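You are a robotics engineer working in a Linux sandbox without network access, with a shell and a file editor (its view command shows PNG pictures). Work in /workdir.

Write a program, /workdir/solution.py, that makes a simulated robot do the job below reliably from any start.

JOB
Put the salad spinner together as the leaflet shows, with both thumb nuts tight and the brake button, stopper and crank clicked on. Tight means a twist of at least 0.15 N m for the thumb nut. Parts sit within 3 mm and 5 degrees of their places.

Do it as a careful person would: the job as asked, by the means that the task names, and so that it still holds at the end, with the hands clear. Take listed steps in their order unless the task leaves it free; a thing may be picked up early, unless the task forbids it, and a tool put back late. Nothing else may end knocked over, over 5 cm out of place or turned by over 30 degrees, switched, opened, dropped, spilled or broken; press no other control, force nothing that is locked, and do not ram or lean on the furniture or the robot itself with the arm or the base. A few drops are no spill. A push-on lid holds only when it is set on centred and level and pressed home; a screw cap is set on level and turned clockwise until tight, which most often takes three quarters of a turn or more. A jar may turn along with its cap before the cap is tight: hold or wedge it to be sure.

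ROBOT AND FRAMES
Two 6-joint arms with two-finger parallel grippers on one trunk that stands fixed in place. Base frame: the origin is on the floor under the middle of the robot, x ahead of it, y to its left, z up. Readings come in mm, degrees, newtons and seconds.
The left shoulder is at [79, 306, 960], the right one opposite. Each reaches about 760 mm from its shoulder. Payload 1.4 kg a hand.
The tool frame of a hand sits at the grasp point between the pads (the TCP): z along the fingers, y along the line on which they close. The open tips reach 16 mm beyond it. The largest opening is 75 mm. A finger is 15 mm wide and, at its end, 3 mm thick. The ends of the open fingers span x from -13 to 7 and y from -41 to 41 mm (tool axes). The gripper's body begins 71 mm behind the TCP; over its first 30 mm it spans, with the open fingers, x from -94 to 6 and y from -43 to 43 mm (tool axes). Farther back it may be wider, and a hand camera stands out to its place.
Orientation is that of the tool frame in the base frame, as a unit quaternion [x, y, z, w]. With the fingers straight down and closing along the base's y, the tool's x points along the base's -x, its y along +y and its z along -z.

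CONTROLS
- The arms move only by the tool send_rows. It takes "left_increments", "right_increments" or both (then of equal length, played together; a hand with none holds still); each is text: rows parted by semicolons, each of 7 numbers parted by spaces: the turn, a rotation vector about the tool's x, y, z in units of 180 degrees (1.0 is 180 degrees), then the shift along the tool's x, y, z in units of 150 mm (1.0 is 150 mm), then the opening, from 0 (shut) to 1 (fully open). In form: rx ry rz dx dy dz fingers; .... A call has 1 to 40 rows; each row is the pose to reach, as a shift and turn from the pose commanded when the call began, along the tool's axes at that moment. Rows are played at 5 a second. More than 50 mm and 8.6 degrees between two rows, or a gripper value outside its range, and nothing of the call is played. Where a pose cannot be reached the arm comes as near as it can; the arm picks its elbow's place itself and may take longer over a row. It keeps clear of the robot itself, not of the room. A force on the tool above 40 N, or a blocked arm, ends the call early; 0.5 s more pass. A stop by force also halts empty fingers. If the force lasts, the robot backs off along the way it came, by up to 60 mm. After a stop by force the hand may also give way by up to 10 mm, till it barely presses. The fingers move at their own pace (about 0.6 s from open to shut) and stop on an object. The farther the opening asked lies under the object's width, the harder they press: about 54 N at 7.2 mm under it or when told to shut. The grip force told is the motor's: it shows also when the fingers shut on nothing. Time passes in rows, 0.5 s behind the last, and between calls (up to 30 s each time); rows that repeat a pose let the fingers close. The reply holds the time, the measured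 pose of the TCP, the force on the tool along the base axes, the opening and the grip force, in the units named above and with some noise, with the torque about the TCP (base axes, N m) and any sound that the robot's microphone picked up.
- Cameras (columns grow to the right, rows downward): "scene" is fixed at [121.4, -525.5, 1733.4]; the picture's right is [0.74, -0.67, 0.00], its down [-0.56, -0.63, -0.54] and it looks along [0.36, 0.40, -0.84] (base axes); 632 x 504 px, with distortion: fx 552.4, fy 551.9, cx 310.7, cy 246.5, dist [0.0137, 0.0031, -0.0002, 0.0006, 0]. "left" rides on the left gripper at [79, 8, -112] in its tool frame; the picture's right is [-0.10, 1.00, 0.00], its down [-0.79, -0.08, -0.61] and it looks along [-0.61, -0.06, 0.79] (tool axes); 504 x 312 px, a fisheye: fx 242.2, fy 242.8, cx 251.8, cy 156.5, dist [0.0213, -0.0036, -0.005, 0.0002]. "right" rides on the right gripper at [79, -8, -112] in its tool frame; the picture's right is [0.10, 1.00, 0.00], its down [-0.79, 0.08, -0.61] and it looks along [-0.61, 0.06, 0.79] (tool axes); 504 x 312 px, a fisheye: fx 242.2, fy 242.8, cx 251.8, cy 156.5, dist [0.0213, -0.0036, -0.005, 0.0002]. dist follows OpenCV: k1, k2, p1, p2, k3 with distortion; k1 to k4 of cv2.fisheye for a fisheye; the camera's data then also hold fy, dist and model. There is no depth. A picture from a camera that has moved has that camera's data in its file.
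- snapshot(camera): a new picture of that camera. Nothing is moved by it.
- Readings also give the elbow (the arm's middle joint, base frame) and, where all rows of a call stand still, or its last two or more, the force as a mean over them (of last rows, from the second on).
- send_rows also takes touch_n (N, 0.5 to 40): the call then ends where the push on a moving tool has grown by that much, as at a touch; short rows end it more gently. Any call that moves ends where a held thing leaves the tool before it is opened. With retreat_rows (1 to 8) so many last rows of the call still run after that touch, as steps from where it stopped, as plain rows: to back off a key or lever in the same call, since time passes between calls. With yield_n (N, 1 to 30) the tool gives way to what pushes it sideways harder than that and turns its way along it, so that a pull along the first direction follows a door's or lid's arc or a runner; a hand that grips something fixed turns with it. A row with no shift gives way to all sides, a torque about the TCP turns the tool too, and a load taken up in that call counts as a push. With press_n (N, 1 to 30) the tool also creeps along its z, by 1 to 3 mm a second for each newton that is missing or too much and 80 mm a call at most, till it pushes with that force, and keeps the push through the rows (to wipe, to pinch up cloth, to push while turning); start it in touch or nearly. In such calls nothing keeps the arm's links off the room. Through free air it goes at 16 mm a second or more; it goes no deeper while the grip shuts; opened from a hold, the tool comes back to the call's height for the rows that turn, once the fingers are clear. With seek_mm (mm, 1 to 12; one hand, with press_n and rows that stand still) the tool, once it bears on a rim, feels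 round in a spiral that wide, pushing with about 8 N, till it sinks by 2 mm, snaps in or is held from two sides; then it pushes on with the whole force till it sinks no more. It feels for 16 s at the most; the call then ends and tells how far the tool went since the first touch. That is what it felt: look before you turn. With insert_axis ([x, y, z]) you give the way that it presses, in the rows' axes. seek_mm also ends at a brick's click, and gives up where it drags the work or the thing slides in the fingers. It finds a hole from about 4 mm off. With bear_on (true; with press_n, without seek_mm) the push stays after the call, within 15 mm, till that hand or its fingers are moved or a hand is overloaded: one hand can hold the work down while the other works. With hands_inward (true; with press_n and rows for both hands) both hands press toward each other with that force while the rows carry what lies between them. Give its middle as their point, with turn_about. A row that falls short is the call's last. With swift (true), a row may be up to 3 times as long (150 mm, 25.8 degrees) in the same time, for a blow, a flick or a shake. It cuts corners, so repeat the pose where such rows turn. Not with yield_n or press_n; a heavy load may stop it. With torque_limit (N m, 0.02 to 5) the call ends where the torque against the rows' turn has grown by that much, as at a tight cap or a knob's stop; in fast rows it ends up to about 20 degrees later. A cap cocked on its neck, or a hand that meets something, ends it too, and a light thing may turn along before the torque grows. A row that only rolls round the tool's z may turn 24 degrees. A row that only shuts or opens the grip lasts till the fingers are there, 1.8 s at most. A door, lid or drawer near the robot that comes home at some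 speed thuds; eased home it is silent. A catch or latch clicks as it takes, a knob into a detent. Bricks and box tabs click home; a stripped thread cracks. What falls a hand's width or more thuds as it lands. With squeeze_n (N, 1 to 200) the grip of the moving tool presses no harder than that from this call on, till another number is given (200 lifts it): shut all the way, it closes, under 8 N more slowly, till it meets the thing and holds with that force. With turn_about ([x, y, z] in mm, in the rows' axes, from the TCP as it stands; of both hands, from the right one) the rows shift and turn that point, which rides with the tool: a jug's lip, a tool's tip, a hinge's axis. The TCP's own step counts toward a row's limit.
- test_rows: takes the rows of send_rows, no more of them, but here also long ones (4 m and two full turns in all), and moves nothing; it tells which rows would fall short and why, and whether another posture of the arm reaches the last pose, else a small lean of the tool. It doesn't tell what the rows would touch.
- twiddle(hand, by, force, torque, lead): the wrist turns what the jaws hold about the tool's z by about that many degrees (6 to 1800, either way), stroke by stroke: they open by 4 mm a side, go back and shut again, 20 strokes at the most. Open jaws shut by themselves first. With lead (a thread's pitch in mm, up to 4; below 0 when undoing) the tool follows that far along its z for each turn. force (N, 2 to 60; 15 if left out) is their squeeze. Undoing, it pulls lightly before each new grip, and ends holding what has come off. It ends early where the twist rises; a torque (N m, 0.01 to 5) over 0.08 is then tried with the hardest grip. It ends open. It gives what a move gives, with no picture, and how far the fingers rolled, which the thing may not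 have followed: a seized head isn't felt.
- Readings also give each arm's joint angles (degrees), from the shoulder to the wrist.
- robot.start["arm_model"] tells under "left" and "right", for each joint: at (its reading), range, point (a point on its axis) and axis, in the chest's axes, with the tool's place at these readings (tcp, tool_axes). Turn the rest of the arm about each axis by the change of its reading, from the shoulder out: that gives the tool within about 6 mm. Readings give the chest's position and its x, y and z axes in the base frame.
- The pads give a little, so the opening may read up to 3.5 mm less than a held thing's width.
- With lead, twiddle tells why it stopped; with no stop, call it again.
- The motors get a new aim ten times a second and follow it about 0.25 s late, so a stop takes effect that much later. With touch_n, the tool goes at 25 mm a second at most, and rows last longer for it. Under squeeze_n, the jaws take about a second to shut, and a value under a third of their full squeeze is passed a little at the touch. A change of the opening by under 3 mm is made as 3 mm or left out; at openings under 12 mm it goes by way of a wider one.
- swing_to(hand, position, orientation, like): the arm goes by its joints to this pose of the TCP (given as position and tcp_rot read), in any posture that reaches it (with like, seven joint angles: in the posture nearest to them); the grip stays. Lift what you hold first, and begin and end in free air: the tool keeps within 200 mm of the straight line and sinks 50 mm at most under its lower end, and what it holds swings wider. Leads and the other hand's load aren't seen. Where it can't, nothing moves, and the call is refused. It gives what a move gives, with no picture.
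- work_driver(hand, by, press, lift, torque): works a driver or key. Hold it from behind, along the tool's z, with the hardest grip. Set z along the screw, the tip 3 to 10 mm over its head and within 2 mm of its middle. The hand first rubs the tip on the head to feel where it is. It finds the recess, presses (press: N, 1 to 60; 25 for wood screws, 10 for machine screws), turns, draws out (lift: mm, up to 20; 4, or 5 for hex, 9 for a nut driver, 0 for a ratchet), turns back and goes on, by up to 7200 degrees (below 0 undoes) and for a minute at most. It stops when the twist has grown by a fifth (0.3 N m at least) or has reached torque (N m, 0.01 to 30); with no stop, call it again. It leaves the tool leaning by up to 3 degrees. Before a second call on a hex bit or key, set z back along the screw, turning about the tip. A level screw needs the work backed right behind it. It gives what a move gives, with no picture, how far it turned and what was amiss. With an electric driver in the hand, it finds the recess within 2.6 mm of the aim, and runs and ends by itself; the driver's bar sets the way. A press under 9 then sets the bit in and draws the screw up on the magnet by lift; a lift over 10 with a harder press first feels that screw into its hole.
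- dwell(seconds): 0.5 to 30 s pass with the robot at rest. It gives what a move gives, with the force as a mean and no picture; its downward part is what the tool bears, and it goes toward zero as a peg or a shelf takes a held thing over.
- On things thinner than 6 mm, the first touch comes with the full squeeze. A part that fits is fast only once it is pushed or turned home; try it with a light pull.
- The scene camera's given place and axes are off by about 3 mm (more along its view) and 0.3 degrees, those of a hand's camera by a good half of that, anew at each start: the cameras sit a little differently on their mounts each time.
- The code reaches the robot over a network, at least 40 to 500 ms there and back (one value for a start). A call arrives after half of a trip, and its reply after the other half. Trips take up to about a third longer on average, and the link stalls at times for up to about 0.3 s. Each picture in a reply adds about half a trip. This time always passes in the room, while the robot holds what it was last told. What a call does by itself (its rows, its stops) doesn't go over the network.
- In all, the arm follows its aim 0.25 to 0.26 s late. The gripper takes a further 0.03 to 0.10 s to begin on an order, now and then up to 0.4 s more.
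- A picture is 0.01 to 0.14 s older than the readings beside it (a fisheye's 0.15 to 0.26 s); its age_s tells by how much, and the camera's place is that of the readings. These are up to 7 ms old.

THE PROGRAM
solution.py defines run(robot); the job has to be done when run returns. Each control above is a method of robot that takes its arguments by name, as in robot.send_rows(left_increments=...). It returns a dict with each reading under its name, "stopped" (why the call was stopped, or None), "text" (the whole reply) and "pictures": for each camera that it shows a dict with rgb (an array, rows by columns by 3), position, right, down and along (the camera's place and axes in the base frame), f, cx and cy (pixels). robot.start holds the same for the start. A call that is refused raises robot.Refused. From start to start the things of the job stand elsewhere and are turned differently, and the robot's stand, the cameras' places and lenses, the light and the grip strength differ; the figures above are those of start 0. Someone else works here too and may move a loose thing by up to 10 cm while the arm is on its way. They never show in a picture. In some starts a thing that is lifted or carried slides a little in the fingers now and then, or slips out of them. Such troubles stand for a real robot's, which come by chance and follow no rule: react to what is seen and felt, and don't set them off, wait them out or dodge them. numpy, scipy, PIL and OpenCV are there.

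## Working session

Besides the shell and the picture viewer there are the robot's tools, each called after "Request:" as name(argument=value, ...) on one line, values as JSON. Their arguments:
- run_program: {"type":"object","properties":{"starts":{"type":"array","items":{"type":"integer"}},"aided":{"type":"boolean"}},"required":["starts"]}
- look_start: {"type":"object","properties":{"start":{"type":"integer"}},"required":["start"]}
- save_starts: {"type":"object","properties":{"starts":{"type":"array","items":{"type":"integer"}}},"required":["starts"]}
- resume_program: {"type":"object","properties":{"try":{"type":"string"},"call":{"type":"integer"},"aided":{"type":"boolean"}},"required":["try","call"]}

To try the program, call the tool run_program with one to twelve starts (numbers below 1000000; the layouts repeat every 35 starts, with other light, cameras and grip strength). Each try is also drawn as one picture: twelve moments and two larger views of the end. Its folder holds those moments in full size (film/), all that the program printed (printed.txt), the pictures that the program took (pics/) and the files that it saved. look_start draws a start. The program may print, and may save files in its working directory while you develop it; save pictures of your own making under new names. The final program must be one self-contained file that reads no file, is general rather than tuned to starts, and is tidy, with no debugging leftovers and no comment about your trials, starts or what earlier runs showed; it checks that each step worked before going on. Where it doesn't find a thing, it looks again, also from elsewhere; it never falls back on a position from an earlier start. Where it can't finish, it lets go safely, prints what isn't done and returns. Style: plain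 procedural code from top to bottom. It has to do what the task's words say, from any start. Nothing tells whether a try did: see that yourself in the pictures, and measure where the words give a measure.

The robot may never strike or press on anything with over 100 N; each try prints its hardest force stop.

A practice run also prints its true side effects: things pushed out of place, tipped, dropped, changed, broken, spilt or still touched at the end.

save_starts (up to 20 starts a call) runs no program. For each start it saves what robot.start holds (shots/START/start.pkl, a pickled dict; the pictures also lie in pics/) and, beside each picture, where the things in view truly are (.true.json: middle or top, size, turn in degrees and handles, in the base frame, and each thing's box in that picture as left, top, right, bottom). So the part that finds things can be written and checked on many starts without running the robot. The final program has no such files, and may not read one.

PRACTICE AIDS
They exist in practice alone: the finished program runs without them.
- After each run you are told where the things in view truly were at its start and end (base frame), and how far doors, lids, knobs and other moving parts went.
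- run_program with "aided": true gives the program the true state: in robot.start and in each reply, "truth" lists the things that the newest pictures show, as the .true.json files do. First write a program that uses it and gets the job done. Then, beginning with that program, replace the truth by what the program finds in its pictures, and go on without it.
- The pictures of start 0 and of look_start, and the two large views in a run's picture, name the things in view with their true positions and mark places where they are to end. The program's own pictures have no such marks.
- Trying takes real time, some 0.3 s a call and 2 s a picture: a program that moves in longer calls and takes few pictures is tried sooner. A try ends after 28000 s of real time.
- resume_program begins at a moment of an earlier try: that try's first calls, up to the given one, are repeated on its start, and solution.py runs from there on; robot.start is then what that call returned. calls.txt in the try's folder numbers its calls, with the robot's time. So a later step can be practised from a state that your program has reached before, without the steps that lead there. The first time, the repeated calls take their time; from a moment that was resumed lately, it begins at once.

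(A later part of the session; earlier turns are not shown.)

```bash
cd /workdir/dev; cat j2.py r1.py dbg.py
```

```text
# ---------------------------------------------------------------- putting it together

def seat(base, point, entry, turns=range(0, 360, 15), forces=(0, 2, 4), top=None):
    """A part's place on its base. The two meet at the height entry over it; forces work the part down from there.

    A part that has to click is pushed at the height top over its origin.
    """
    return {"base": base, "poses": np.array([pose(point, rot("z", turn)) for turn in turns]), "entry": entry,
            "forces": forces, "top": top}


HEXAGON = range(0, 360, 60)
SEATS = {
    "basket": seat("bowl", (0, 0, 10), 14, HEXAGON),
    "lid": seat("bowl", (0, 0, 94.3), 14, [0]),
    "pinion": seat("lid", (0, 0, 0), 10.5, HEXAGON),
    "idler gear": seat("lid", IDLER + (0,), 10),
    "drive gear": seat("lid", DRIVE + (0,), 10, HEXAGON),
    "cover": seat("lid", (0, 0, 0), 27, [0]),
    "first nut": seat("lid", STUDS[0] + (11,), 5, forces=(0, 2, 3)),
    "second nut": seat("lid", STUDS[1] + (11,), 5, forces=(0, 2, 3)),
    "spring": seat("lid", WELL + (2,), 16, forces=(0, 1)),
    "button": seat("lid", WELL + (9,), 10, top=21),
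    "stopper": seat("lid", PORT + (1,), 7, top=20),
    "crank": seat("lid", DRIVE + (21.5,), 10.5, top=15),
}


def site_costs(sites):
    """How awkward the whole job is with the bowl at each of these poses."""
    total = np.zeros(len(sites))
    for name, place in SEATS.items():
        poses = place["poses"][::max(1, len(place["poses"]) // 8)]
        goals = sites[:, None] @ (poses if place["base"] == "bowl" else SEATS["lid"]["poses"] @ poses)
        costs = [carry_costs(hand, name, grip_options(hand, name), goals).min((1, 2), initial=80.0) for hand in ARMS]
        total += np.min(costs, 0) * (2 if "nut" in name else 1)
    return total


def free_sites():
    """Poses for the bowl on bare table, clear of the parts and no nearer to the table's edge than they are."""
    here, points = THINGS["bowl"][:3, 3], GRID[::4, ::4].reshape(-1, 3)
    others = {name: apply(T, PARTS[name]["seed"]) for name, T in THINGS.items() if name != "bowl"}
    points = [point for point in points if ground_at("room", point) > 82 and GROUND["front"] <= point[0] < here[0] + 30 and abs(point[1] - here[1]) < 130
              and all(math.dist(point[:2], other[:2]) > 108 + PARTS[name]["radius"] for name, other in others.items())]
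    points = sorted(points, key=lambda point: max(math.dist(point[:2], base[:2]) for base in ARM_BASE.values()))[:14]
    return np.array([pose(np.r_[point[:2], here[2]], rot("z", turn)) for point in points + [here] for turn in range(0, 360, 15)])


def place_bowl(robot):
    """Stands the bowl where both hands can work on it, unless it is well placed as it is."""
    for _ in range(3):
        locate(robot, "bowl")
        sites = free_sites()
        costs = site_costs(np.concatenate([[THINGS["bowl"]], sites]))
        print('sites',len(sites),'now %.0f best %.0f'%(costs[0],costs.min()),THINGS['bowl'][:2,3].round(),round(bearing(THINGS['bowl'][:3,0])))  #D
        if costs[0] < costs.min() + 15:
            return
        plan = plan_carry("bowl", sites, costs[1:] - costs.min())
        if costs[0] < costs.min() + plan["cost"] + 8:
            return
        print('  to',plan['goal'][:2,3].round(),round(bearing(plan['goal'][:3,0])))  #D
        hand = plan["hand"]
        pick(robot, "bowl", plan)
        held = ARMS[hand]["held"]
        way = bowl_way(hand, held["origin"], plan["goal"], plan["hold"])
        if way is None:
            raise Trouble("the bowl can't be taken to its place")
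        play(robot, hand, leading(hand, paced(hand, way, 16.0)))
        held["origin"] = plan["goal"]
        see_held(look(robot, hand))
        set_down(robot, hand, plan["goal"])


def note_base(view, base, place):
    """Notes where a base is, most exactly at a place on it. Returns whether it showed."""
    seen = sight(view, base)
    print('  base',base,seen and ('q%.2f'%seen['quality'],difference(seen['pose'],THINGS[base]).round(1),error(base,seen['pose'])))  #D
    if seen:
        note_place(base, upright(seen["pose"] @ place) @ inverse(place))
    return seen is not None


def hover(robot, hand, base, place, height):
    """Holds the part so high over its place on the base and looks at both."""
    for _ in range(3):
        goal = THINGS[base] @ place
        T = shifted(goal @ inverse(in_hand(hand)), UP * height)
        (move if apart(T, aim(hand)) < 20 else go)(robot, hand, T)
        view = look(robot, hand)
        see_held(view)
        if ARMS[hand]["held"]["name"] == "lid" or not note_base(view, base, place) or apart(THINGS[base] @ place, goal) < 8:
            return


def greatest_push(hand, T):
    """How hard the hand can push down at T before its soft joints give too far."""
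    q = straight(hand, T, T)[0]
    give = difference(forward(hand, pushing(hand, q, 1.0)), forward(hand, q))
    return min(27.0, 104 / np.linalg.norm(give[:3]), 17.3 / np.linalg.norm(give[3:]))


def click_home(robot, hand, goal):
    """Pushes ever harder till the part clicks."""
    most = greatest_push(hand, goal @ inverse(in_hand(hand)))
    for force in list(np.arange(8, most - 1, 4)) + [most]:
        if "snap" not in ARMS[hand]["heard"]:
            press(robot, hand, goal, force)
    press(robot, hand, goal, 0, count=3)


def push_home(robot, name):
    """Pushes a part that stands in its place with the shut fingers. Returns whether it clicked."""
    point, options = apply(THINGS[name], UP * SEATS[name]["top"]), []
    for hand in ARMS:
        for heading in bearing(point - ARM_BASE[hand]) + np.arange(-60, 61, 15):
            for tilt in (-6, 0, 6, 12, 18, 24, 30):
                T = grip_pose(point, hand_axes(heading, tilt))
                if joints_for(hand, T) is not None:
                    cost = reach_cost(hand, name, T) + crowding(hand, shifted(T, UP * 8), 0, ()) + (tilt / 16) ** 2
                    options.append((cost - greatest_push(hand, T), hand, inverse(THINGS[name]) @ T))
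    if not options:
        raise Trouble("the %s is out of reach" % name)
    _, hand, hold = min(options, key=lambda option: option[0])
    ARMS[hand].update(opening=0.0, heard="")
    go(robot, hand, shifted(THINGS[name] @ hold, UP * 30))
    note_base(look(robot, hand), "lid", inverse(THINGS["lid"]) @ THINGS[name])
    print('  push',name,hand,'most %.0f'%greatest_push(hand,THINGS[name]@hold))  #D
    lower(robot, hand, THINGS[name] @ hold, 3.0)
    click_home(robot, hand, THINGS[name] @ hold)
    lift(robot, hand, 45)
    return "snap" in ARMS[hand]["heard"]


# Shifts along and across the hand's heading, to try where a part sticks; and turns, to find a hexagon's fit.
SHIFTS = [(0, 0), (0, 0), (2.5, 0), (-2.5, 0), (0, 2.2), (0, -2.2), (5, 0), (-5, 0), (3, 2.5), (-3, -2.5), (3, -2.5), (-3, 2.5)]
TURNS = [(0, 0, turn) for turn in (0, 15, -15, 30)]


def insert(robot, hand, name, place):
    """Puts the held part in its place, trying a little differently each time it sticks. Returns the place that it took."""
    spec = SEATS[name]
    base, entry = spec["base"], spec["entry"]
    tries = [shift + (0,) for shift in SHIFTS]
    if name == "pinion":
        tries = TURNS + tries[2:6] + TURNS[1:]
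    hover(robot, hand, base, place, max(headroom(name), entry + 30))
    for along, across, turn in tries:
        tried = place @ pose(axes=rot("z", turn))
        hover(robot, hand, base, tried, entry + 14)
        goal = shifted(THINGS[base] @ tried, rot("z", bearing(aim(hand)[:3, 1]) - 90) @ (along, across, 0))
        lower(robot, hand, shifted(goal, UP * entry), 4.5)
        height = push_down(robot, hand, goal, spec["forces"])
        print('  insert',name,'try',along,across,turn,'height %.1f'%height)  #D
        if -6 < height < min(3.5, entry / 2):
            if spec["top"]:
                click_home(robot, hand, goal)
            return tried
        relax(robot, hand)
        lift(robot, hand, entry + 14 - height, 6.0)
    raise Trouble("the %s won't go into its place" % name)


def shows_in_place(robot, name):
    """Whether a part that was put in is seen in its place, from one side or another."""
    base = SEATS[name]["base"]
    for turn, tilt in ((0, 5), (45, 15), (-45, 15)):
        point = apply(THINGS[name], PARTS[name]["seed"])
        hand = "left" if point[1] > 0 else "right"
        ARMS[hand]["opening"] = 1.0
        go(robot, hand, viewpoint(hand, point, turn, tilt, 220 if name in LARGE else 180, ASSEMBLY))
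        view = look(robot, hand)
        based = name == "lid" or note_base(view, base, inverse(THINGS[base]) @ THINGS[name])
        seen = sighting(view, name, THINGS[name], leeway(view, name, 3.0), (6, 4, 3, 2, 2))
        miss = difference(seen["pose"], THINGS[name])
        print('  check',name,hand,based,'q%.2f'%seen['quality'],miss.round(1),relative(name))  #D
        if based and seen["quality"] > 0.45 and np.linalg.norm(miss[:3]) < 5 and np.linalg.norm(miss[3:]) < 4:
            return True
    return False


def fit_part(robot, name):
    """Fetches a part and puts it in its place."""
    base, poses = SEATS[name]["base"], SEATS[name]["poses"]
    if base == "bowl":
        locate(robot, base)
    locate(robot, name)
    plan = plan_carry(name, THINGS[base] @ poses)
    hand, place = plan["hand"], inverse(THINGS[base]) @ plan["goal"]
    if name == "lid":
        # The held lid hides the bowl, so the empty hand looks at the basket from where it will hold the lid.
        ARMS[hand]["opening"] = 1.0
        go(robot, hand, shifted(plan["goal"] @ plan["hold"], UP * 30))
        if not note_base(look(robot, hand), "basket", np.eye(4)):
            raise Trouble("the basket doesn't show")
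    pick(robot, name, plan)
    ARMS[hand]["heard"] = ""
    place = insert(robot, hand, name, place)
    clicked = "snap" in ARMS[hand]["heard"]
    release(robot, hand)
    THINGS[name] = THINGS[base] @ place
    ASSEMBLY.append(name)
    if name == "lid":
        ASSEMBLY.remove("basket")
        del THINGS["basket"]
    if SEATS[name]["top"] and not (clicked or push_home(robot, name) or push_home(robot, name)):
        print("the %s didn't click" % name)
    if not shows_in_place(robot, name):
        print("the %s doesn't show in its place" % name)
    if name == "lid":
        locate(robot, "lid")


def plan_stroke(hand, point):
    """The longest clockwise stroke about an upright axis: its worth, the hand's tilt, and its headings."""
    best, headings = (-math.inf, 0, []), bearing(point - ARM_BASE[hand]) + np.arange(90, -91, -5)
    for tilt in (2, 10, 18, 26, 34):
        labels, count = ndimage.label(strain(hand, np.array([grip_pose(point, hand_axes(heading, tilt)) for heading in headings])) < 7)
        for label in range(1, count + 1):
            best = max(best, (5 * np.sum(labels == label) - 2.5 * tilt, tilt, list(headings[labels == label])))
    return best


def twist(hand):
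    return ARMS[hand]["reply"][hand + "_ft_torque"][2]


def turn_nut(robot, hand, point, tilt, headings):
    """One stroke, pushing down so that the bowl stays put. Returns how far it turned, and whether the nut is tight."""
    arm = ARMS[hand]
    way = [straight(hand, T, T)[0] - arm["sag"] for T in (grip_pose(point, hand_axes(heading, tilt)) for heading in headings)]
    rows, done, firm = leading(hand, way), 0, 0
    while done < len(way) - 1:
        ahead = min(len(way) - 1, done + (1 if firm else 5))
        part = rows[done + 1:ahead + 1]
        play(robot, hand, [pushing(hand, q, 20 if firm else 12) for q in part + part[-1:] * 2])
        done = ahead
        print('    turn',5*done,'M',arm['reply'][hand+'_ft_torque'],'F',arm['reply'][hand+'_force'],'lag %.1f'%(read_joints(hand)-arm['command'])[5])  #D
        firm = firm + 1 if twist(hand) > 0.17 else 0
        if (firm > 1 and twist(hand) > 0.34) or (firm > 6 and twist(hand) > 0.27):
            return 5 * done, True
    return 5 * done, False


def tighten(robot, name):
    """Screws a nut down, stroke by stroke."""
    stud = SEATS[name]["poses"][0][:3, 3] * (1, 1, 0)
    hand = max(ARMS, key=lambda hand: plan_stroke(hand, apply(THINGS["lid"], stud + UP * 30))[0] + 10 * (hand == "right"))
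    arm, turned = ARMS[hand], 0.0
    arm["opening"] = 38 / 75
    while turned < 4000:
        tips = stud + UP * (19.5 + max(4.8, 11 - turned / 360))
        _, tilt, headings = plan_stroke(hand, apply(THINGS["lid"], tips))
        if len(headings) < 5:
            raise Trouble("the %s is out of reach" % name)
        first = hand_axes(headings[0], tilt)
        if turned == 0:
            go(robot, hand, shifted(grip_pose(apply(THINGS["lid"], tips), first), UP * 30))
        else:
            back = [grip_pose(apply(THINGS["lid"], tips + UP * 3), hand_axes(heading, tilt)) for heading in headings[::-2] if heading > last]
            play(robot, hand, leading(hand, [straight(hand, T, T)[0] - arm["sag"] for T in back + [shifted(grip_pose(apply(THINGS["lid"], tips), first), UP * 3)]]))
        note_base(look(robot, hand), "lid", pose(stud))
        print('  stroke',hand,'tilt',tilt,5*len(headings)-5,relative(name))  #D
        point = apply(THINGS["lid"], tips)
        T = grip_pose(point, first)
        if turned == 0:
            move(robot, hand, T, 8.0)
        arrive(robot, hand, straight(hand, T, T)[0], 2.0)
        set_fingers(robot, hand, 0, 4)
        if abs(finger_gap(hand) - 24) > 4:
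            raise Trouble("the %s isn't on its stud" % name)
        angle, tight = turn_nut(robot, hand, point, tilt, headings)
        turned, last = turned + angle, headings[0] - angle
        relax(robot, hand)
        set_fingers(robot, hand, 38, 3)
        if tight:
            print('  tight after',turned)  #D
            THINGS[name] = THINGS["lid"] @ pose(stud + UP * 4.8)
            return lift(robot, hand, 45)
    raise Trouble("the %s doesn't get tight" % name)


# ---------------------------------------------------------------- the job

def recover(robot):
    """After a trouble: frees the hands, and puts back what they still hold."""
    for hand, arm in ARMS.items():
        if np.linalg.norm((aim(hand) - rest_pose(hand))[:3, 3]) < 40 and not arm["stopped"] and not arm["held"]:
            continue
        relax(robot, hand)
        if arm["held"] and not in_grip(hand):
            THINGS[arm["held"]["name"]], arm["held"] = arm["held"]["origin"], None
        if not arm["held"]:
            set_fingers(robot, hand, max(finger_gap(hand) + 12, 30))
        lift(robot, hand, 45)
        if arm["stopped"]:
            swing(robot, hand, arm["command"])
        if arm["held"]:
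            set_down(robot, hand, free_spot(hand))


def persist(robot, action, *arguments):
    """Does a step, starting it afresh after a trouble."""
    for attempt in range(5):
        try:
            return action(robot, *arguments)
        except Trouble as trouble:
            print("%s; %s" % (trouble, "trying again" if attempt < 4 else "giving up"))
            recover(robot)
            if attempt == 4:
                raise


STEPS = [("place the bowl", place_bowl)]
for part_name in SEATS:
    STEPS.append(("fit the " + part_name, fit_part, part_name))
    if "nut" in part_name:
        STEPS.append(("tighten the " + part_name, tighten, part_name))
def run(robot):
    robot = resume(robot) if 'STATE' in globals() else Rec(robot)
    try:
        if 'STATE' not in globals():
            survey(robot); versus(robot); robot.mark('survey')
        for k,(text,*step) in enumerate(STEPS):
            if k<DONE.get('n',0): continue
            persist(robot,*step); DONE['n']=k+1; robot.mark(text.split('the ')[1]+'T'*text.startswith('tight'))
            if text==globals().get('LAST'): break
        for hand in ARMS: park(robot,hand)
        print('all done')
    except Exception as e:
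        print(traceback.format_exc()[-1500:]); print('FAILED',repr(e))
    finish(robot)
import pickle, time, copy, traceback, base64, zlib
np.set_printoptions(precision=2, suppress=True, linewidth=200, legacy='1.25')
class Rec:
    """development wrapper: logs every call"""
    def __init__(s,robot):
        s.r=robot; s.Refused=robot.Refused; s.start=robot.start; s.log=[dict(name='start',args={},reply=robot.start)]; s.truth={}; s.take(robot.start)
    def take(s,rep):
        if rep.get('pictures') and 'truth' in rep: TRUTH[0]=rep['truth']
        for t in rep.get('truth',[]):
            n=t['name']
            if n=='thumb nut':
                old=[k for k in ('nutA','nutB') if k in s.truth]
                d=[np.linalg.norm(np.array(s.truth[k]['centre'])-t['centre']) for k in old]
                n=old[int(np.argmin(d))] if old and (len(old)==2 or min(d)<30) else ('nutA','nutB')[len(old)]
            s.truth[n]=t
    def __getattr__(s,n):
        f=getattr(s.r,n)
        def g(**k):
            rep=f(**k); s.log.append(dict(name=n,args=k,reply=rep))
            if n=='snapshot': s.log[-1]['pre']=copy.deepcopy(dict(THINGS=THINGS,ASSEMBLY=ASSEMBLY,held=ARMS[k['camera']]['held'],stack=[x.name for x in traceback.extract_stack()[-6:-2]]))
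            s.take(rep); CALL[0]=len(s.log)-1+s.log[0].get('first',0)
            if rep.get('stopped') or rep.get('heard'): print('  !!',rep.get('stopped'),rep.get('heard'))
            return rep
        return g
    def note(s,**k): s.log[-1].setdefault('note',{}).update(k)
    def mark(s,tag):
        s.note(state=copy.deepcopy({k:globals()[k] for k in STATE_NAMES}),tag=tag,truth=copy.deepcopy(s.truth)); print('==',tag,'call',len(s.log)-1+s.log[0].get('first',0),'t',max((a['reply'] or {}).get('time',0) for a in ARMS.values()))
    def save(s):
        if not getattr(builtins,'REPLAY',False): pickle.dump(s.log,open('log.pkl','wb'))
STATE_NAMES=['ARMS','THINGS','GROUND','ASSEMBLY','DONE']; DONE={}; TRUTH=[[]]
DEBUG=[]
def robot_debug(view,name,quality):
    if DEBUG: DEBUG[0](view,name,quality)
TRUE_NAMES={'bowl':'spinner bowl','basket':'spinner basket','lid':'spinner lid','pinion':'yellow pinion','idler gear':'blue idler gear','drive gear':'white drive gear','cover':'gear cover','spring':'brake spring','crank':'crank wheel','button':'brake button','stopper':'rinse stopper','left tray':'first spinner tray','right tray':'second spinner tray'}
CENTRES={'bowl':(0,-6.3,0),'lid':(0,-6.3,-11),'cover':(27,0,0)}
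def versus(robot,names=None):
    out=[]
    for n,T in THINGS.items():
        if names and n not in names: continue
        c=apply(T,CENTRES.get(n,(0,0,0)))
        C=[robot.truth[k] for k in ([TRUE_NAMES[n]] if n in TRUE_NAMES else ['nutA','nutB']) if k in robot.truth]
        if not C: out.append(n+' ?'); continue
        t=min(C,key=lambda t:np.linalg.norm(np.array(t['centre'])-c))
        out.append('%s %s%s'%(n,(c-np.r_[t['centre'][:2],t['foot_top_z'][0]]).round(1),' y%.1f'%wrap(bearing(T[:3,0])-t.get('yaw',0)) if PARTS[n]['marker'] or 'tray' in n else ''))
    print('vs truth:','; '.join(out))
import builtins,sys
OUT=[]; CALL=[0]
def print(*a,**k):
    OUT.append('%4d '%CALL[0]+' '.join(str(x) for x in a).replace('array','').replace("'",''))
    if getattr(builtins,'ECHO',False): builtins.print(*a)
def finish(robot):
    robot.save()
    if not getattr(builtins,'REPLAY',False): open('out.txt','w').write('\n'.join(OUT)+'\n')
    builtins.print(OUT[-1][-200:])

def resume(robot):
    robot=Rec(robot); S=pickle.loads(zlib.decompress(base64.b64decode(STATE)))
    for k in STATE_NAMES: globals()[k].clear(); (globals()[k].extend if k=='ASSEMBLY' else globals()[k].update)(S.get(k,{}))
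    for h in ARMS: ARMS[h]={**new_arm(),**ARMS[h]}
    robot.log[0]['first']=S['FIRST']; robot.truth=S['TRUTH']; robot.take(robot.start)
    return robot
def tell(robot,*names):
    for n in names:
        t=robot.truth.get(TRUE_NAMES.get(n,n))
        if t: print('  true',n,t['centre'],'yaw',t.get('yaw'),'tilt',t.get('tilt'),t['foot_top_z'])

def true_of(name,near=None):
    C=[t for t in TRUTH[0] if t['name']==TRUE_NAMES.get(name,'thumb nut') and 'centre' in t]
    if not C: return None
    t=C[0] if near is None else min(C,key=lambda t:np.linalg.norm(np.array(t['centre'])-near))
    R=rot('z',t.get('yaw') or 0); c=np.array(CENTRES.get(name,(0,0,0)),float)
    return pose(np.r_[t['centre'][:2],t['centre'][2]-HALF[name]],R)@pose(-c),t
HALF={'bowl':50.5,'basket':47.5,'lid':14,'pinion':5,'idler gear':5,'drive gear':16,'cover':9,'spring':13,'first nut':14,'second nut':14,'crank':17.5,'button':10.5,'stopper':10}
def error(name,T):
    r=true_of(name,T[:3,3])
    if r is None: return ''
    return 'E[%.1f %.1f %.1f y%.0f t%.0f]'%(*(T-r[0])[:3,3],wrap(bearing(T[:3,0])-bearing(r[0][:3,0])) if PARTS[name]['marker'] or name in('pinion','basket') else 0,r[1].get('tilt') or 0)
def relative(name):
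    b=true_of(SEATS[name]['base']); r=b and true_of(name,apply(b[0],SEATS[name]['poses'][0][:3,3]))
    if not r: return ''
    D=inverse(b[0])@r[0]
    return 'R[%.1f %.1f %.1f y%.0f t%.0f]'%(*(D[:3,3]-SEATS[name]['poses'][0][:3,3]),bearing(D[:3,0]),r[1].get('tilt') or 0)
```

```bash
cd /workdir/dev; cat sol.py sm.py res.py rep.py pics.py ov.py bench.py t31.py t27.py; ls /workdir/runs/036 /workdir/runs/036/*|head -40; ls /workdir/shots | wc -l
```

```text
import os,sys
D=os.path.dirname(os.path.abspath(__file__))
import glob
for f in ['k.py','c.py','s.py','f.py','p.py','m.py','v.py','g.py','h.py']+sorted(os.path.basename(x) for x in glob.glob(D+'/j*.py'))+['dbg.py']:
    exec(compile(open(D+'/'+f).read(),f,'exec'))
del print
for h in ('left','right'): ARMS[h]=new_arm()
_s=open(D+'/lib.py').read(); exec(_s[_s.index('def draw'):_s.index('def rectify')])
builtins.REPLAY=True
class Replay:
    class Refused(Exception): pass
    def __init__(s,path,first=0):
        s.log=pickle.load(open(glob.glob('/workdir/runs/'+path)[0]+'/log.pkl','rb')); s.i=first; s.start=s.log[first]['reply']
    def __getattr__(s,n):
        def f(**k):
            s.i+=1
            if s.i>=len(s.log) or s.log[s.i]['name']!=n: raise EOFError('replay diverged at %d: %s'%(s.i,n))
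            return s.log[s.i]['reply']
        return f
def reset():
    THINGS.clear()
    for h in ('left','right'): ARMS[h]=new_arm()
def logged_views(log):
    """all views of a log, posed by the present calibration"""
    V=[]; gap={}
    for i,e in enumerate(log):
        for h in ARMS: gap[h]=e['reply'].get(h+'_finger_gap',gap.get(h))
        if e['name']=='snapshot':
            h=e['args']['camera']; p=e['reply']['pictures'][h]
            V.append(pose_view(dict(picture=p,image=balanced(p['rgb']),side=h,joints=solve_joints(h,camera_pose(p)@inverse(MOUNT[h])),gap=gap[h],call=i,truth=e['reply'].get('truth'))))
    return V
def true_pose(robot,n):
    t=robot.truth[TRUE_NAMES[n]]; R=rot('z',t['yaw']); return pose(np.r_[t['centre'][:2],t['foot_top_z'][0]],R)@pose(-np.array(CENTRES.get(n,(0,0,0)),float))
def load_run(name):
    d=glob.glob('/workdir/runs/'+name+'*')[0]; L=pickle.load(open(d+'/log.pkl','rb'))
    S=next((e['note']['state'] for e in L if 'state' in e.get('note',{})),None); reset()
    if S is None: S=pickle.loads(zlib.decompress(base64.b64decode(eval(next(l for l in open(d+'/solution.py') if l.startswith('STATE='))[6:]))))
    for h in ARMS: ARMS[h].update(S['ARMS'][h])
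    return L
def truth_pose(view,n):
    t=min((t for t in view['truth'] if t['name']==TRUE_NAMES.get(n,'thumb nut')),key=lambda t:np.linalg.norm(t['centre']-view['tool'][:3,3]),default=None)
    return t and pose(np.r_[t['centre'][:2],t['foot_top_z'][0]],rot('z',t['yaw']))@pose(-np.array(CENTRES.get(n,(0,0,0)),float))
"""sm.py RUN... : one line per part"""
import sys,glob,re
for d in sorted(sum((glob.glob('/workdir/runs/'+a+'*') for a in sys.argv[1:]),[])):
    try: T=open(d+'/out.txt').read().split('\n')
    except Exception: continue
    print('#####',d.split('/')[-1]); cur=[]; E=lambda l:[float(x) for x in re.search(r'E\[(\S+) (\S+) (\S+)',l).groups()] if 'E[' in l else None
    held=None; prev=''; lastlook=None
    for l in T:
        w=l[5:].split()
        if not w: continue
        if w[0]=='plan': cur.append('%s c%s t%s'%(re.search(r'(left|right)',l).group(1)[0],re.search(r'cost (\S+)',l).group(1),w[-1])); picked=False
        elif w[0]=='pick': lastlook=E(l)
        elif w[0]=='lowered' and not picked: picked=True; cur.append('low%s'%re.search(r'\[(.*?)\]',l).group(1).split()[2])
        elif w[0]=='held': held=E(l); hq=re.search(r'q(\d\.\d+)',l).group(1); rel=None
        elif w[0]=='base': base=E(l)
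        elif w[0]=='insert':
            cur.append('q%s rel(%s) h%s'%(hq,' '.join('%.1f'%(a-b) for a,b in zip(held,base)) if held and base else '',w[-1]) if not cur[-1].startswith(('q','h')) else 'h'+w[-1])
        elif w[0]=='check': cur.append('chk '+re.search(r'(True|False) q\S+',l).group(0).replace('True ','')+' '+','.join(re.search(r'\[(.*?)\]',l).group(1).split()[:3])+' '+(re.search(r'R\[.*\]',l) or [''])[0])
        elif w[0] in('push','tight','the','neither','FAILED') or (w[0]=='!!' and 'snap' not in l): cur.append('<'+l.strip()[:70]+'>')
        elif w[0]=='==':
            if cur and len(cur)>0: print(' '.join(w[1:-4])[:10].ljust(10),w[-3],' '.join(cur)[:330])
            cur=[]
    if cur: print('...',' '.join(cur)[:400])
"""res.py RUN TAG : writes st.py holding the state marked TAG in that run, prints the call number"""
import sys,glob,pickle,zlib,base64
d=glob.glob('/workdir/runs/'+sys.argv[1]+'*')[0]
L=pickle.load(open(d+'/log.pkl','rb'))
for i,e in enumerate(L):
    n=e.get('note',{})
    if n.get('tag')==sys.argv[2]:
        S=n['state']; first=L[0].get('first',0)
        for a in S['ARMS'].values(): a['reply']={k:v for k,v in a['reply'].items() if k not in('pictures','truth','text')}
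        S['FIRST']=first+i; S['TRUTH']=n.get('truth',{})
        open('/workdir/dev/st.py','w').write('STATE=%r\n'%base64.b64encode(zlib.compress(pickle.dumps(S))))
        print(d.split('/')[-1],'call',first+i)
from sol import *
d=glob.glob('/workdir/runs/'+sys.argv[1]+'*')[0]; L=pickle.load(open(d+'/log.pkl','rb')); f=L[0].get('first',0)
for i in range(int(sys.argv[2])-f,min(len(L),int(sys.argv[3])+1-f)):
    e=L[i]; r=e['reply']; n=e.get('note',{})
    if e['name']=='snapshot': continue
    h=n.get('hand') or e['args'].get('hand') or ('left' if 'left_increments' in e['args'] else 'right')
    extra=[l for l in r['text'].split('\n') if not l.startswith(('left_','right_','time','chest'))]
    print(i+f,e['name'][:5],'q',joints_of(r,h).round(1),'q-cmd',(joints_of(r,h)-n['cmd']).round(1) if 'cmd' in n else '','p',r[h+'_position'],'F',r[h+'_force'],'M',r[h+'_ft_torque'],'gap',r[h+'_finger_gap'],*extra)
import sys,glob,cv2,numpy as np
d=glob.glob('/workdir/runs/'+sys.argv[1]+'*')[0]; sel=eval(sys.argv[2]); cols=int(sys.argv[3]) if len(sys.argv)>3 else 3
F=sorted(f for f in glob.glob(d+'/pics/*.png') if not f.split('/')[-1].startswith('000'))
F=F[sel] if isinstance(sel,slice) else [f for f in F if int(f.split('/')[-1].split('_')[0]) in sel]
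box=eval(sys.argv[4]) if len(sys.argv)>4 else (0,0,504,240,1)
I=[]
for f in F:
    im=cv2.imread(f)[box[1]:box[3],box[0]:box[2]][::-1,::-1].copy(); im=cv2.resize(im,None,fx=box[4],fy=box[4],interpolation=cv2.INTER_CUBIC); cv2.putText(im,f.split('/')[-1][:5],(2,12),0,.45,(0,255,255)); I.append(im)
while len(I)%cols: I.append(I[0]*0)
cv2.imwrite('/tmp/a.png',np.vstack([np.hstack(I[i:i+cols]) for i in range(0,len(I),cols)]))
"""ov.py RUN calls name [zoom] : crops of the snapshots at these calls, with the model drawn at the true pose (relative to the calibrated camera)"""
from sol import *
L=load_run(sys.argv[1]); f=L[0].get('first',0); calls=eval(sys.argv[2]); name=sys.argv[3]; z=float(sys.argv[4]) if len(sys.argv)>4 else 3; half=int(sys.argv[5]) if len(sys.argv)>5 else 55
V=[v for v in logged_views(L) if v['call']+f in calls]; I=[]
for v in V:
    TRUTH[0]=v['truth']; r=true_of(name,v['tool'][:3,3])
    c=project(v['picture'],apply(inverse(v['camera']),apply(r[0],PARTS[name]['seed']))) if r else np.array([252,146])
    x0=int(np.clip(c[0]-half,0,504-2*half)); y0=int(np.clip(c[1]-half,0,312-2*half))
    im=cv2.resize(v['picture']['rgb'][y0:y0+2*half,x0:x0+2*half,::-1],None,fx=z,fy=z,interpolation=cv2.INTER_CUBIC)
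    if r and len(sys.argv)>6:
        e=visible_edges(v['picture'],PARTS[name]['solids'],inverse(v['camera'])@r[0],v['hand'])
        for p in e['pixel']: cv2.circle(im,tuple(np.round((p-[x0,y0]+.5)*z-.5).astype(int)),1,(0,0,255),-1)
    im=im[::-1,::-1].copy(); cv2.putText(im,str(v['call']+f),(2,12),0,.45,(0,255,255)); I.append(im)
cols=4
while len(I)%cols: I.append(I[0]*0)
cv2.imwrite('/tmp/a.png',np.vstack([np.hstack(I[i:i+cols]) for i in range(0,len(I),cols)]))
from sol import *
def states(run):
    """views of a run, each with the program's state before it"""
    for d in sorted(glob.glob('/workdir/runs/'+run+'*')):
        try: L=load_run(d.split('/')[-1])
        except Exception: continue
        for v in logged_views(L):
            pre=L[v['call']].get('pre')
            if pre is None or not ARMS['left']['calibrated']: continue
            THINGS.clear(); THINGS.update(copy.deepcopy(pre['THINGS'])); ASSEMBLY[:]=pre['ASSEMBLY']
            for h in ARMS: ARMS[h]['held']=None
            ARMS[v['side']]['held']=copy.deepcopy(pre['held']); ARMS[v['side']]['reply']={v['side']+'_finger_gap':v['gap']}
            TRUTH[0]=v['truth'] or []; v['stack']=pre['stack']; v['run']=d.split('/')[-1]; v['call']+=L[0].get('first',0)
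            yield v
exec(open('bench.py').read())
R={}
for v in states('036'):
    held=ARMS[v['side']]['held']
    if not held or 'hover' not in v['stack'] or SEATS[held['name']]['base']!='lid' or held['name']=='cover': continue
    name=held['name']; guess=v['tool']@held['place']; eye=v['camera']
    r=true_of(name,guess[:3,3]); b=true_of('lid'); seen=sight(v,'lid')
    if not r or not b or not seen: continue
    p=SEATS[name]['poses'][0][:3,3]; off=apply(seen['pose'],p)-apply(b[0],p)+[0,0,0.6]
    sd=PARTS[name]['seed']; truth=apply(r[0],sd)+off
    line=apply(guess,sd)-eye[:3,3]; line/=np.linalg.norm(line); across=np.cross(line,UP); across/=np.linalg.norm(across); ways=np.column_stack([across,np.cross(across,line),line])
    out=[]
    for s in (0.01,10):
        x,c,q,_=fit(v,PARTS[name]['solids'],lambda x:inverse(eye)@nudged(guess,np.r_[ways@x[:3],x[3:]]),[2,2,s,1.5,1.5,4 if PARTS[name]['marker'] else .01],(6,4,3,2,2,2),[])
        out+=list(ways.T@(apply(nudged(guess,np.r_[ways@x[:3],x[3:]]),sd)-truth))+[q]
    R.setdefault(name.split()[-1] if 'nut' in name else name,{}).setdefault(v['run'][4:]+name[:1],[]).append(out+[np.degrees(np.arcsin(-line[2]))])
for n,D in R.items():
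    print(n)
    for k,a in D.items(): a=np.array(a); print('  ',k.ljust(9),len(a),'elev %.0f'%a[0,8],'fixed',a[:,:4].mean(0).round(1),'free',a[:,4:8].mean(0).round(1),'sd %.1f'%a[:,6].std())
from sol import *
exec(open('lay.py').read())
def ground(L):
    tray=np.zeros(GRID.shape[:2],bool); xs=[]
    for n in ('first spinner tray','second spinner tray'):
        t=L.get(n)
        T=pose(t['centre'],rot('z',t['yaw'])) if t else THINGS['lid']@pose((46,-34,0))
        l=apply(inverse(T),GRID); tray|=(abs(l[...,0])<145)&(abs(l[...,1])<130)
    table=~tray&(GRID[...,0]>GRID[...,0][tray].min()-45)
    GROUND.update(tray=tray,known=table|tray,room=ndimage.distance_transform_edt(table,5.))
P=print
def print(*a): pass
for s in range(int(sys.argv[1]),35,2):
    ground(layout(s)); t0=time.time(); B=THINGS['bowl']; sites=free_sites(); c=site_costs(np.concatenate([[B],sites])); o='%2d %4.0f %4.0f %4.0f n%2d now %3.0f best %3.0f'%(s,B[0,3],B[1,3],bearing(B[:3,0]),len(sites)//24,c[0],c.min())
    if c[0]>c.min()+15:
        try:
            p=plan_carry('bowl',sites,c[1:]-c.min())
            if c[0]>c.min()+p['cost']+8: B=THINGS['bowl']=p['goal']; o+=' ->%4.0f %4.0f %4.0f %s%2.0f/%2.0f'%(B[0,3],B[1,3],bearing(B[:3,0]),p['hand'][0],p['cost'],np.degrees(np.arccos(-p['hold'][2,2])))
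        except Trouble: o+=' NOPLAN'
    o=o.ljust(64)+'%2.0fs'%(time.time()-t0)
    for n,S in SEATS.items():
        try:
            p=plan_carry(n,THINGS[S['base']]@S['poses']); THINGS[n]=p['goal']
            o+='%7s'%('%s%s%.0f/%.0f'%(p['hand'][0].upper()*(n not in SIDE[p['hand']]),'e'*(p['grip']['cost']>0),p['cost'],np.degrees(np.arccos(-p['hold'][2,2]))))
            if 'nut' in n:
                w=max((plan_stroke(h,apply(THINGS[n],(0,0,19)))+(h,) for h in ARMS)); o+='(%s%d/%2d)'%(w[3][0],5*len(w[2])-5,w[1])
        except Trouble: o+='    INF'; THINGS[n]=THINGS[S['base']]@S['poses'][0]
        if n=='lid': del THINGS['basket']
    P(o,flush=True)
40ls: cannot access '/workdir/runs/036': No such file or directory
ls: cannot access '/workdir/runs/036/*': No such file or directory
```

View /workdir/start0/pics/000_scene.png

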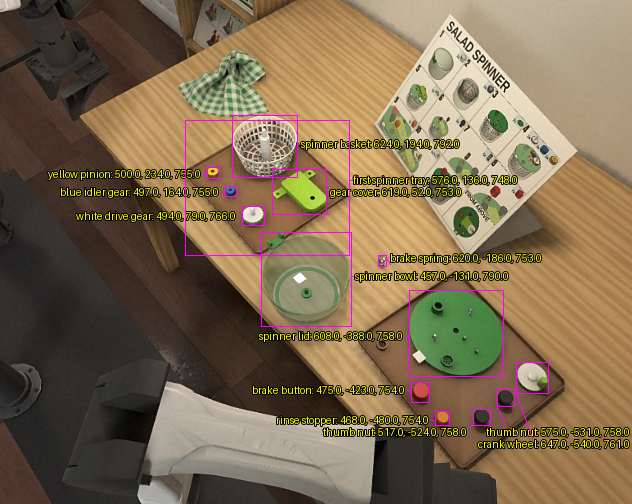

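```bash
cd /workdir/dev; ls /workdir/runs | tail -12; python3 sm.py 036
```

```text
032_start33
033_start33
034_start33
035_start31
035_start33
035_start9
036_start0
036_start11
036_start22
036_start31
036_start33
036_start9
##### 036_start0
basket     90 l c6.3 t40 low-2. q0.47 rel(-1.0 1.3 -1.1) h-1.1 chk q0.79 -0.3,0.9,-0.3 R[-0.2 -1.3 1.0 y61 t0]
lid        133 r c6.7 t32 low-1.2 q0.72 rel(-0.8 1.2 1.1) h2.3 chk q0.75 -5.3,0.7,4.5 R[2.3 -0.9 5.2 y-2 t2] chk q0.75 -6.1,0.,4.1 R[2.3 -0.9 5.2 y-2 t2] chk q0.75 -4.9,1.,4. R[2.3 -0.9 5.2 y-2 t2] <131 the lid doesnt show in its place>
pinion     168 l c6.4 t40 low0.5 q0.85 rel(-1.8 2.2 1.8) h-3.9 chk q0.76 -0.8,-0.5,0. R[0.8 -0.3 -1.0 y60 t0]
... r c7.2 t40 low-4.3 q0.78 rel(3.6 -0.3 -0.1) h4.3 h5.1 h4.3 h8.0 h4.9 h4.6 h6.0 h8.7 h4.8 h4.4 h4.5 h8.4 <371 the idler gear wont go into its place; trying again> l c10.9 t40 low-1.3 <394 the grip on the idler gear is wrong; trying again> l c10.7 t40 <405 the idler gear isnt where it was; trying again> l c10.7 t40 <416 the idler gear isnt where it was; trying again> l c10.7 t40 <423 the idler gear 
##### 036_start11
bowl       94 l c1.5 t10 low-1.6 l c0.8 t13 low-2.8
basket     126 l c0.3 t8 low-0. q0.89 rel() h3.0 chk q0.84 0.1,-0.2,0.3 R[0.1 -0.6 1.0 y-179 t0]
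lid        170 r c0.9 t0 low-1.8 q0.77 rel(0.8 -3.7 0.7) h0.6 chk q0.82 -0.7,1.1,-1. R[0.8 -0.7 1.2 y-1 t0]
pinion     199 l c0.1 t0 low0.5 q0.72 rel(0.2 0.2 1.4) h0.2 chk q0.64 -0.9,-0.9,0. R[-0.7 0.1 -1.0 y-179 t0]
idler gear 229 l c1.1 t0 low0.1 q0.58 rel(0.4 -0.1 1.0) h-0.1 chk q0.75 0.6,-0.3,-0. R[0.0 -0.3 -1.0 y-92 t0]
drive gear 263 l c0.3 t8 low-1.8 q0.53 rel(-0.8 0.1 0.6) h-0.4 chk q0.61 0.6,0.3,-0. R[-0.1 -0.2 -1.0 y179 t0]
cover      303 l c3.3 t0 low-1.1 q0.68 rel(0.3 1.0 1.3) h-0.3 chk q0.89 -1.4,-0.2,0. R[-0.7 1.0 -1.0 y-0 t0]
first nut  339 r c0.7 t8 low-1. q0.48 rel(0.4 -1.7 1.0) h-0.7 chk q0.69 -0.3,1.1,-0. R[0.2 0.2 -1.0 y-79 t0]
first nutT 531 <530   tight after 2195.0>
second nut 561 r c0.5 t8 low-1.3 q0.53 rel(-0.1 -0.8 -0.6) h-1.1 chk q0.58 -0.6,0.7,-0. R[0.0 0.1 -1.0 y-93 t0]
second nut 754 <753   tight after 2215.0>
spring     792 r c5.0 t32 low-0.1 q0.63 rel() h1.3 chk q0.76 -0.9,0.1,-0. R[-0.3 -0.9 -3.0 y69 t0]
button     827 r c0.3 t8 low0.9 q0.79 rel(-0.9 -0.7 0.8) h0.1 chk q0.69 -0.9,0.6,0. R[0.4 -0.2 -0.5 y-96 t0]
stopper    866 r c1.0 t16 low-0.7 q0.71 rel(-1.0 -1.2 -0.7) h0.4 chk q0.89 -0.8,1.,0. R[0.5 0.4 -1.0 y-94 t0]
crank      922 r c2.3 t16 low-0.1 q0.74 rel(-1.9 -4.3 1.2) h10.9 h1.8 chk q0.77 -1.7,1.,-0. R[0.0 0.3 -1.0 y-75 t0]
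##### 036_start22
... <16 FAILED Trouble("the lid or the bowl wasnt found")>
##### 036_start31
bowl       74 l c1.1 t13 low-2.6
basket     111 l c2.4 t24 low-1.2 q0.68 rel(-1.7 1.5 -0.5) h-0.8 chk False q0.87 -1.8,-2.,-1.1 R[0.1 0.0 1.0 y-120 t0] chk q0.89 -0.5,0.5,-0.2 R[0.1 0.0 1.0 y-120 t0]
lid        208 r c3.1 t24 <118 the basket doesnt show; trying again> r c3.1 t24 <129 the basket doesnt show; trying again> r c3.1 t24 <140 the basket doesnt show; trying again> r c3.1 t24 <151 the basket doesnt show; trying again> r c3.2 t24 low-2. q0.72 rel(1.8 -3.2 1.1) h7.0 h0.9 chk q0.79 1.4,-2.8,-1.6 R[-1.1 0.3 1.2 y1 t0]
pinion     245 l c0.4 t8 low-2.2 q0.63 rel(0.4 -0.9 0.3) h-1.0 chk q0.77 0.4,-0.3,0. R[0.7 -1.2 -1.0 y-120 t0]
idler gear 273 l c2.9 t8 low-0.9 q0.74 rel(-0.4 -0.5 1.2) h1.2 chk q0.81 -0.,-0.5,0. R[-0.7 0.1 -1.0 y-105 t0]
drive gear 307 l c1.2 t16 low0.7 q0.65 rel(0.8 0.1 -0.1) h-2.0 chk q0.79 -0.5,-0.2,0. R[0.1 0.4 -1.0 y-119 t0]
cover      341 l c6.2 t16 low-3.4 q0.83 rel(-0.7 -0.6 1.3) h-0.2 chk q0.87 0.,-0.3,0.7 R[0.6 0.1 -1.0 y-0 t0]
first nut  378 r c5.3 t32 low1. q0.66 rel(-0.7 -1.4 2.2) h-0.1 chk q0.47 -0.8,0.6,-0. R[-0.8 -0.3 -1.0 y-48 t0]
first nutT 562 <561   tight after 2190.0>
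second nut 630 r c3.4 t24 low-2.3 q0.82 rel(0.4 -0.5 2.0) h3.7 h12.2 h1.7 chk q0.48 -1.2,0.6,-0. R[-0.0 -0.6 -1.0 y-49 t0]
second nut 833 <637 the second nut isnt on its stud; trying again> <832   tight after 2200.0>
spring     872 r c4.5 t32 low-0.4 q0.54 rel(3.3 1.6 -1.1) h1.2 chk q0.76 -0.2,0.4,-0. R[0.1 -1.3 -3.0 y52 t0]
button     910 r c2.3 t24 low0.4 q0.78 rel(0.4 0.0 0.9) h-0.1 chk q0.72 -0.4,-0.3,0. R[-0.6 -0.1 -0.5 y-45 t0]
stopper    951 r c4.7 t32 low1. q0.72 rel(-1.8 -1.4 -1.1) h-1.2 chk q0.76 -1.2,0.9,-0. R[0.0 0.1 -1.0 y-63 t0]
crank      1008 r c7.9 t40 low0.7 q0.71 rel(-1.9 -3.7 0.9) h0.0 <991   push crank left most 22> chk q0.81 -1.6,1.1,-0. R[-0.1 0.1 -1.0 y-48 t0]
##### 036_start33
bowl       70 r c0.6 t10 low0.5
basket     106 l c0.3 t8 low-1.5 q0.82 rel(-0.2 1.2 0.1) h0.1 chk q0.78 -0.,-0.6,0.2 R[-0.0 -0.5 1.0 y-121 t0]
lid        145 r c0.0 t0 low-0.1 q0.72 rel(-0.2 -1.7 0.9) h1.5 chk q0.73 0.8,-0.4,0.1 R[1.0 0.5 1.2 y-1 t0]
pinion     179 l c0.3 t8 low0.1 q0.63 rel(-0.2 1.1 1.1) h0.4 chk q0.73 0.3,-1.3,0. R[0.4 -1.3 -1.0 y-120 t0]
idler gear 211 l c0.5 t8 low-0.1 q0.70 rel(0.4 0.4 1.6) h0.0 chk q0.71 0.,-1.1,0. R[0.4 -0.6 -1.0 y-80 t0]
drive gear 245 l c1.1 t16 low0.5 q0.57 rel(-0.8 -0.6 0.7) h-0.3 chk q0.66 0.6,-1.1,-0. R[-0.3 0.2 -1.0 y-58 t0]
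cover      283 l c1.2 t8 low-0.4 q0.91 rel(-0.1 0.9 1.5) h0.3 chk q0.80 -0.4,-1.5,0.7 R[1.3 -1.0 -1.0 y-0 t0]
first nut  317 r c0.3 t8 low0.9 q0.88 rel(-0.9 -1.1 1.1) h-1.6 chk q0.83 -0.4,0.2,-0. R[-0.6 -0.0 -1.0 y20 t0]
first nutT 502 <501   tight after 2195.0>
second nut 532 r c0.0 t0 low0.5 q0.85 rel(-0.1 -1.0 0.3) h-0.5 chk q0.67 -0.3,-0.9,0. R[0.5 -0.5 -1.0 y20 t0]
second nut 711 <710   tight after 2195.0>
spring     746 r c0.6 t8 low0. q0.47 rel(-0.3 -0.1 0.8) h0.4 chk q0.85 0.2,1.6,-0. R[1.1 -0.1 -3.0 y-94 t0]
button     784 r c0.3 t0 low-0.5 q0.61 rel(-0.1 -0.3 0.3) h-0.7 chk q0.60 -0.2,1.,0. R[-0.3 0.2 -0.5 y-24 t0]
stopper    823 r c0.0 t0 low-0.7 q0.81 rel(0.2 -0.7 -0.3) h-0.0 chk q0.87 -0.5,-0.7,-0. R[-1.1 -0.3 -1.0 y20 t0]
crank      862 r c0.3 t8 low-0.1 q0.77 rel(0.0 -1.5 0.2) h0.3 chk q0.73 -2.8,-5.5,-0. R[-0.1 -1.1 -1.0 y3 t0] chk q0.66 0.3,-2.4,-0. R[-0.1 -1.1 -1.0 y3 t0]
##### 036_start9
bowl       73 r c0.4 t10 low-1.6
basket     110 l c0.3 t8 low-0.3 q0.86 rel(0.1 1.5 -0.7) h-0.2 chk q0.74 -0.1,0.7,-0.1 R[-0.6 -0.2 1.0 y-119 t0]
lid        149 r c0.0 t0 low-0.4 q0.75 rel(0.9 -2.1 1.7) h1.9 chk q0.78 0.8,-0.5,0.4 R[-1.2 0.7 1.2 y0 t0]
pinion     184 l c0.3 t8 low-0. q0.77 rel(0.6 0.2 -0.3) h-1.0 chk q0.70 0.1,-1.,0. R[0.7 -1.0 -1.0 y-120 t0]
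idler gear 222 l c2.9 t8 low-0.3 q0.74 rel(0.8 0.1 0.6) h-1.0 chk q0.72 -0.2,0.9,-0. R[0.1 0.2 -1.0 y-78 t0]
drive gear 259 r c0.3 t8 low-1.8 q0.58 rel(2.6 0.7 -2.6) h-3.4 chk q0.68 -0.,0.3,-0. R[-0.6 -1.2 -1.0 y-117 t0]
cover      296 l c1.9 t8 low1. q0.90 rel(0.3 0.9 1.4) h-0.5 chk q0.87 -0.6,1.3,-0.6 R[-0.8 0.2 -1.0 y0 t0]
first nut  329 r c0.2 t0 low0.5 q0.79 rel(1.3 0.8 -1.8) h-4.0 chk q0.63 -1.1,-1.4,-0. R[0.1 -0.6 -1.0 y19 t0]
first nutT 521 <520   tight after 2205.0>
second nut 556 r c0.0 t0 low0.9 q0.93 rel(1.1 0.9 -2.4) h-3.6 chk q0.78 -0.3,-1.1,-0. R[0.1 -0.8 -1.0 y4 t0]
second nut 737 <736   tight after 2190.0>
spring     779 r c0.0 t0 low0.4 q0.48 rel(1.1 -3.6 0.5) h14.9 h-0.0 chk q0.52 -0.8,-4.9,-0. R[-0.2 -0.2 -3.0 y-61 t0]
button     813 r c0.2 t0 low-0.7 q0.66 rel(1.3 -0.8 -0.3) h-1.7 chk q0.48 -0.4,-0.1,0. R[-0.2 -0.2 -0.5 y-10 t0]
stopper    847 r c0.0 t0 low0.9 q0.78 rel(0.7 -0.1 -2.6) h-2.8 chk q0.87 -0.6,-0.7,0. R[0.4 -0.2 -1.0 y19 t0]
crank      886 r c0.3 t8 low0.7 q0.61 rel(1.4 0.3 -2.1) h-1.9 chk q0.71 -0.7,-2.1,-0. R[-0.5 0.2 -1.0 y-0 t0] chk q0.73 -0.6,-2.9,-0. R[-0.5 0.2 -1.0 y-0 t0]
```

```bash
cd /workdir/dev; cat /workdir/runs/036_start22/out.txt | head -20; ls /workdir/runs/036_start22 /workdir/runs/036_start22/pics; python3 pics.py 036_start22 "slice(0,12)" 3 "(0,0,504,312,1)"
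```

```text
  16 Traceback (most recent call last):
  File "solution.py", line 1782, in run
    survey(robot); versus(robot); robot.mark(survey)
    ~~~~~~^^^^^^^
  File "solution.py", line 1359, in survey
    views = survey_side(robot, "right", sightings) + survey_side(robot, "left", sightings)
            ~~~~~~~~~~~^^^^^^^^^^^^^^^^^^^^^^^^^^^
  File "solution.py", line 1255, in survey_side
    raise Trouble("the %s or the bowl wasnt found" % main)
<run_path>.Trouble: the lid or the bowl wasnt found

  16 FAILED Trouble("the lid or the bowl wasnt found")
/workdir/runs/036_start22:
calls.txt
film
film.png
log.pkl
out.txt
pics
printed.txt
solution.py

/workdir/runs/036_start22/pics:
000_left.json
000_left.png
000_right.json
000_right.png
000_scene.json
000_scene.png
004_right.json
004_right.png
007_right.json
007_right.png
010_right.json
010_right.png
012_right.json
012_right.png
015_right.json
015_right.png
017_right.json
017_right.png
020_right.json
020_right.png
```

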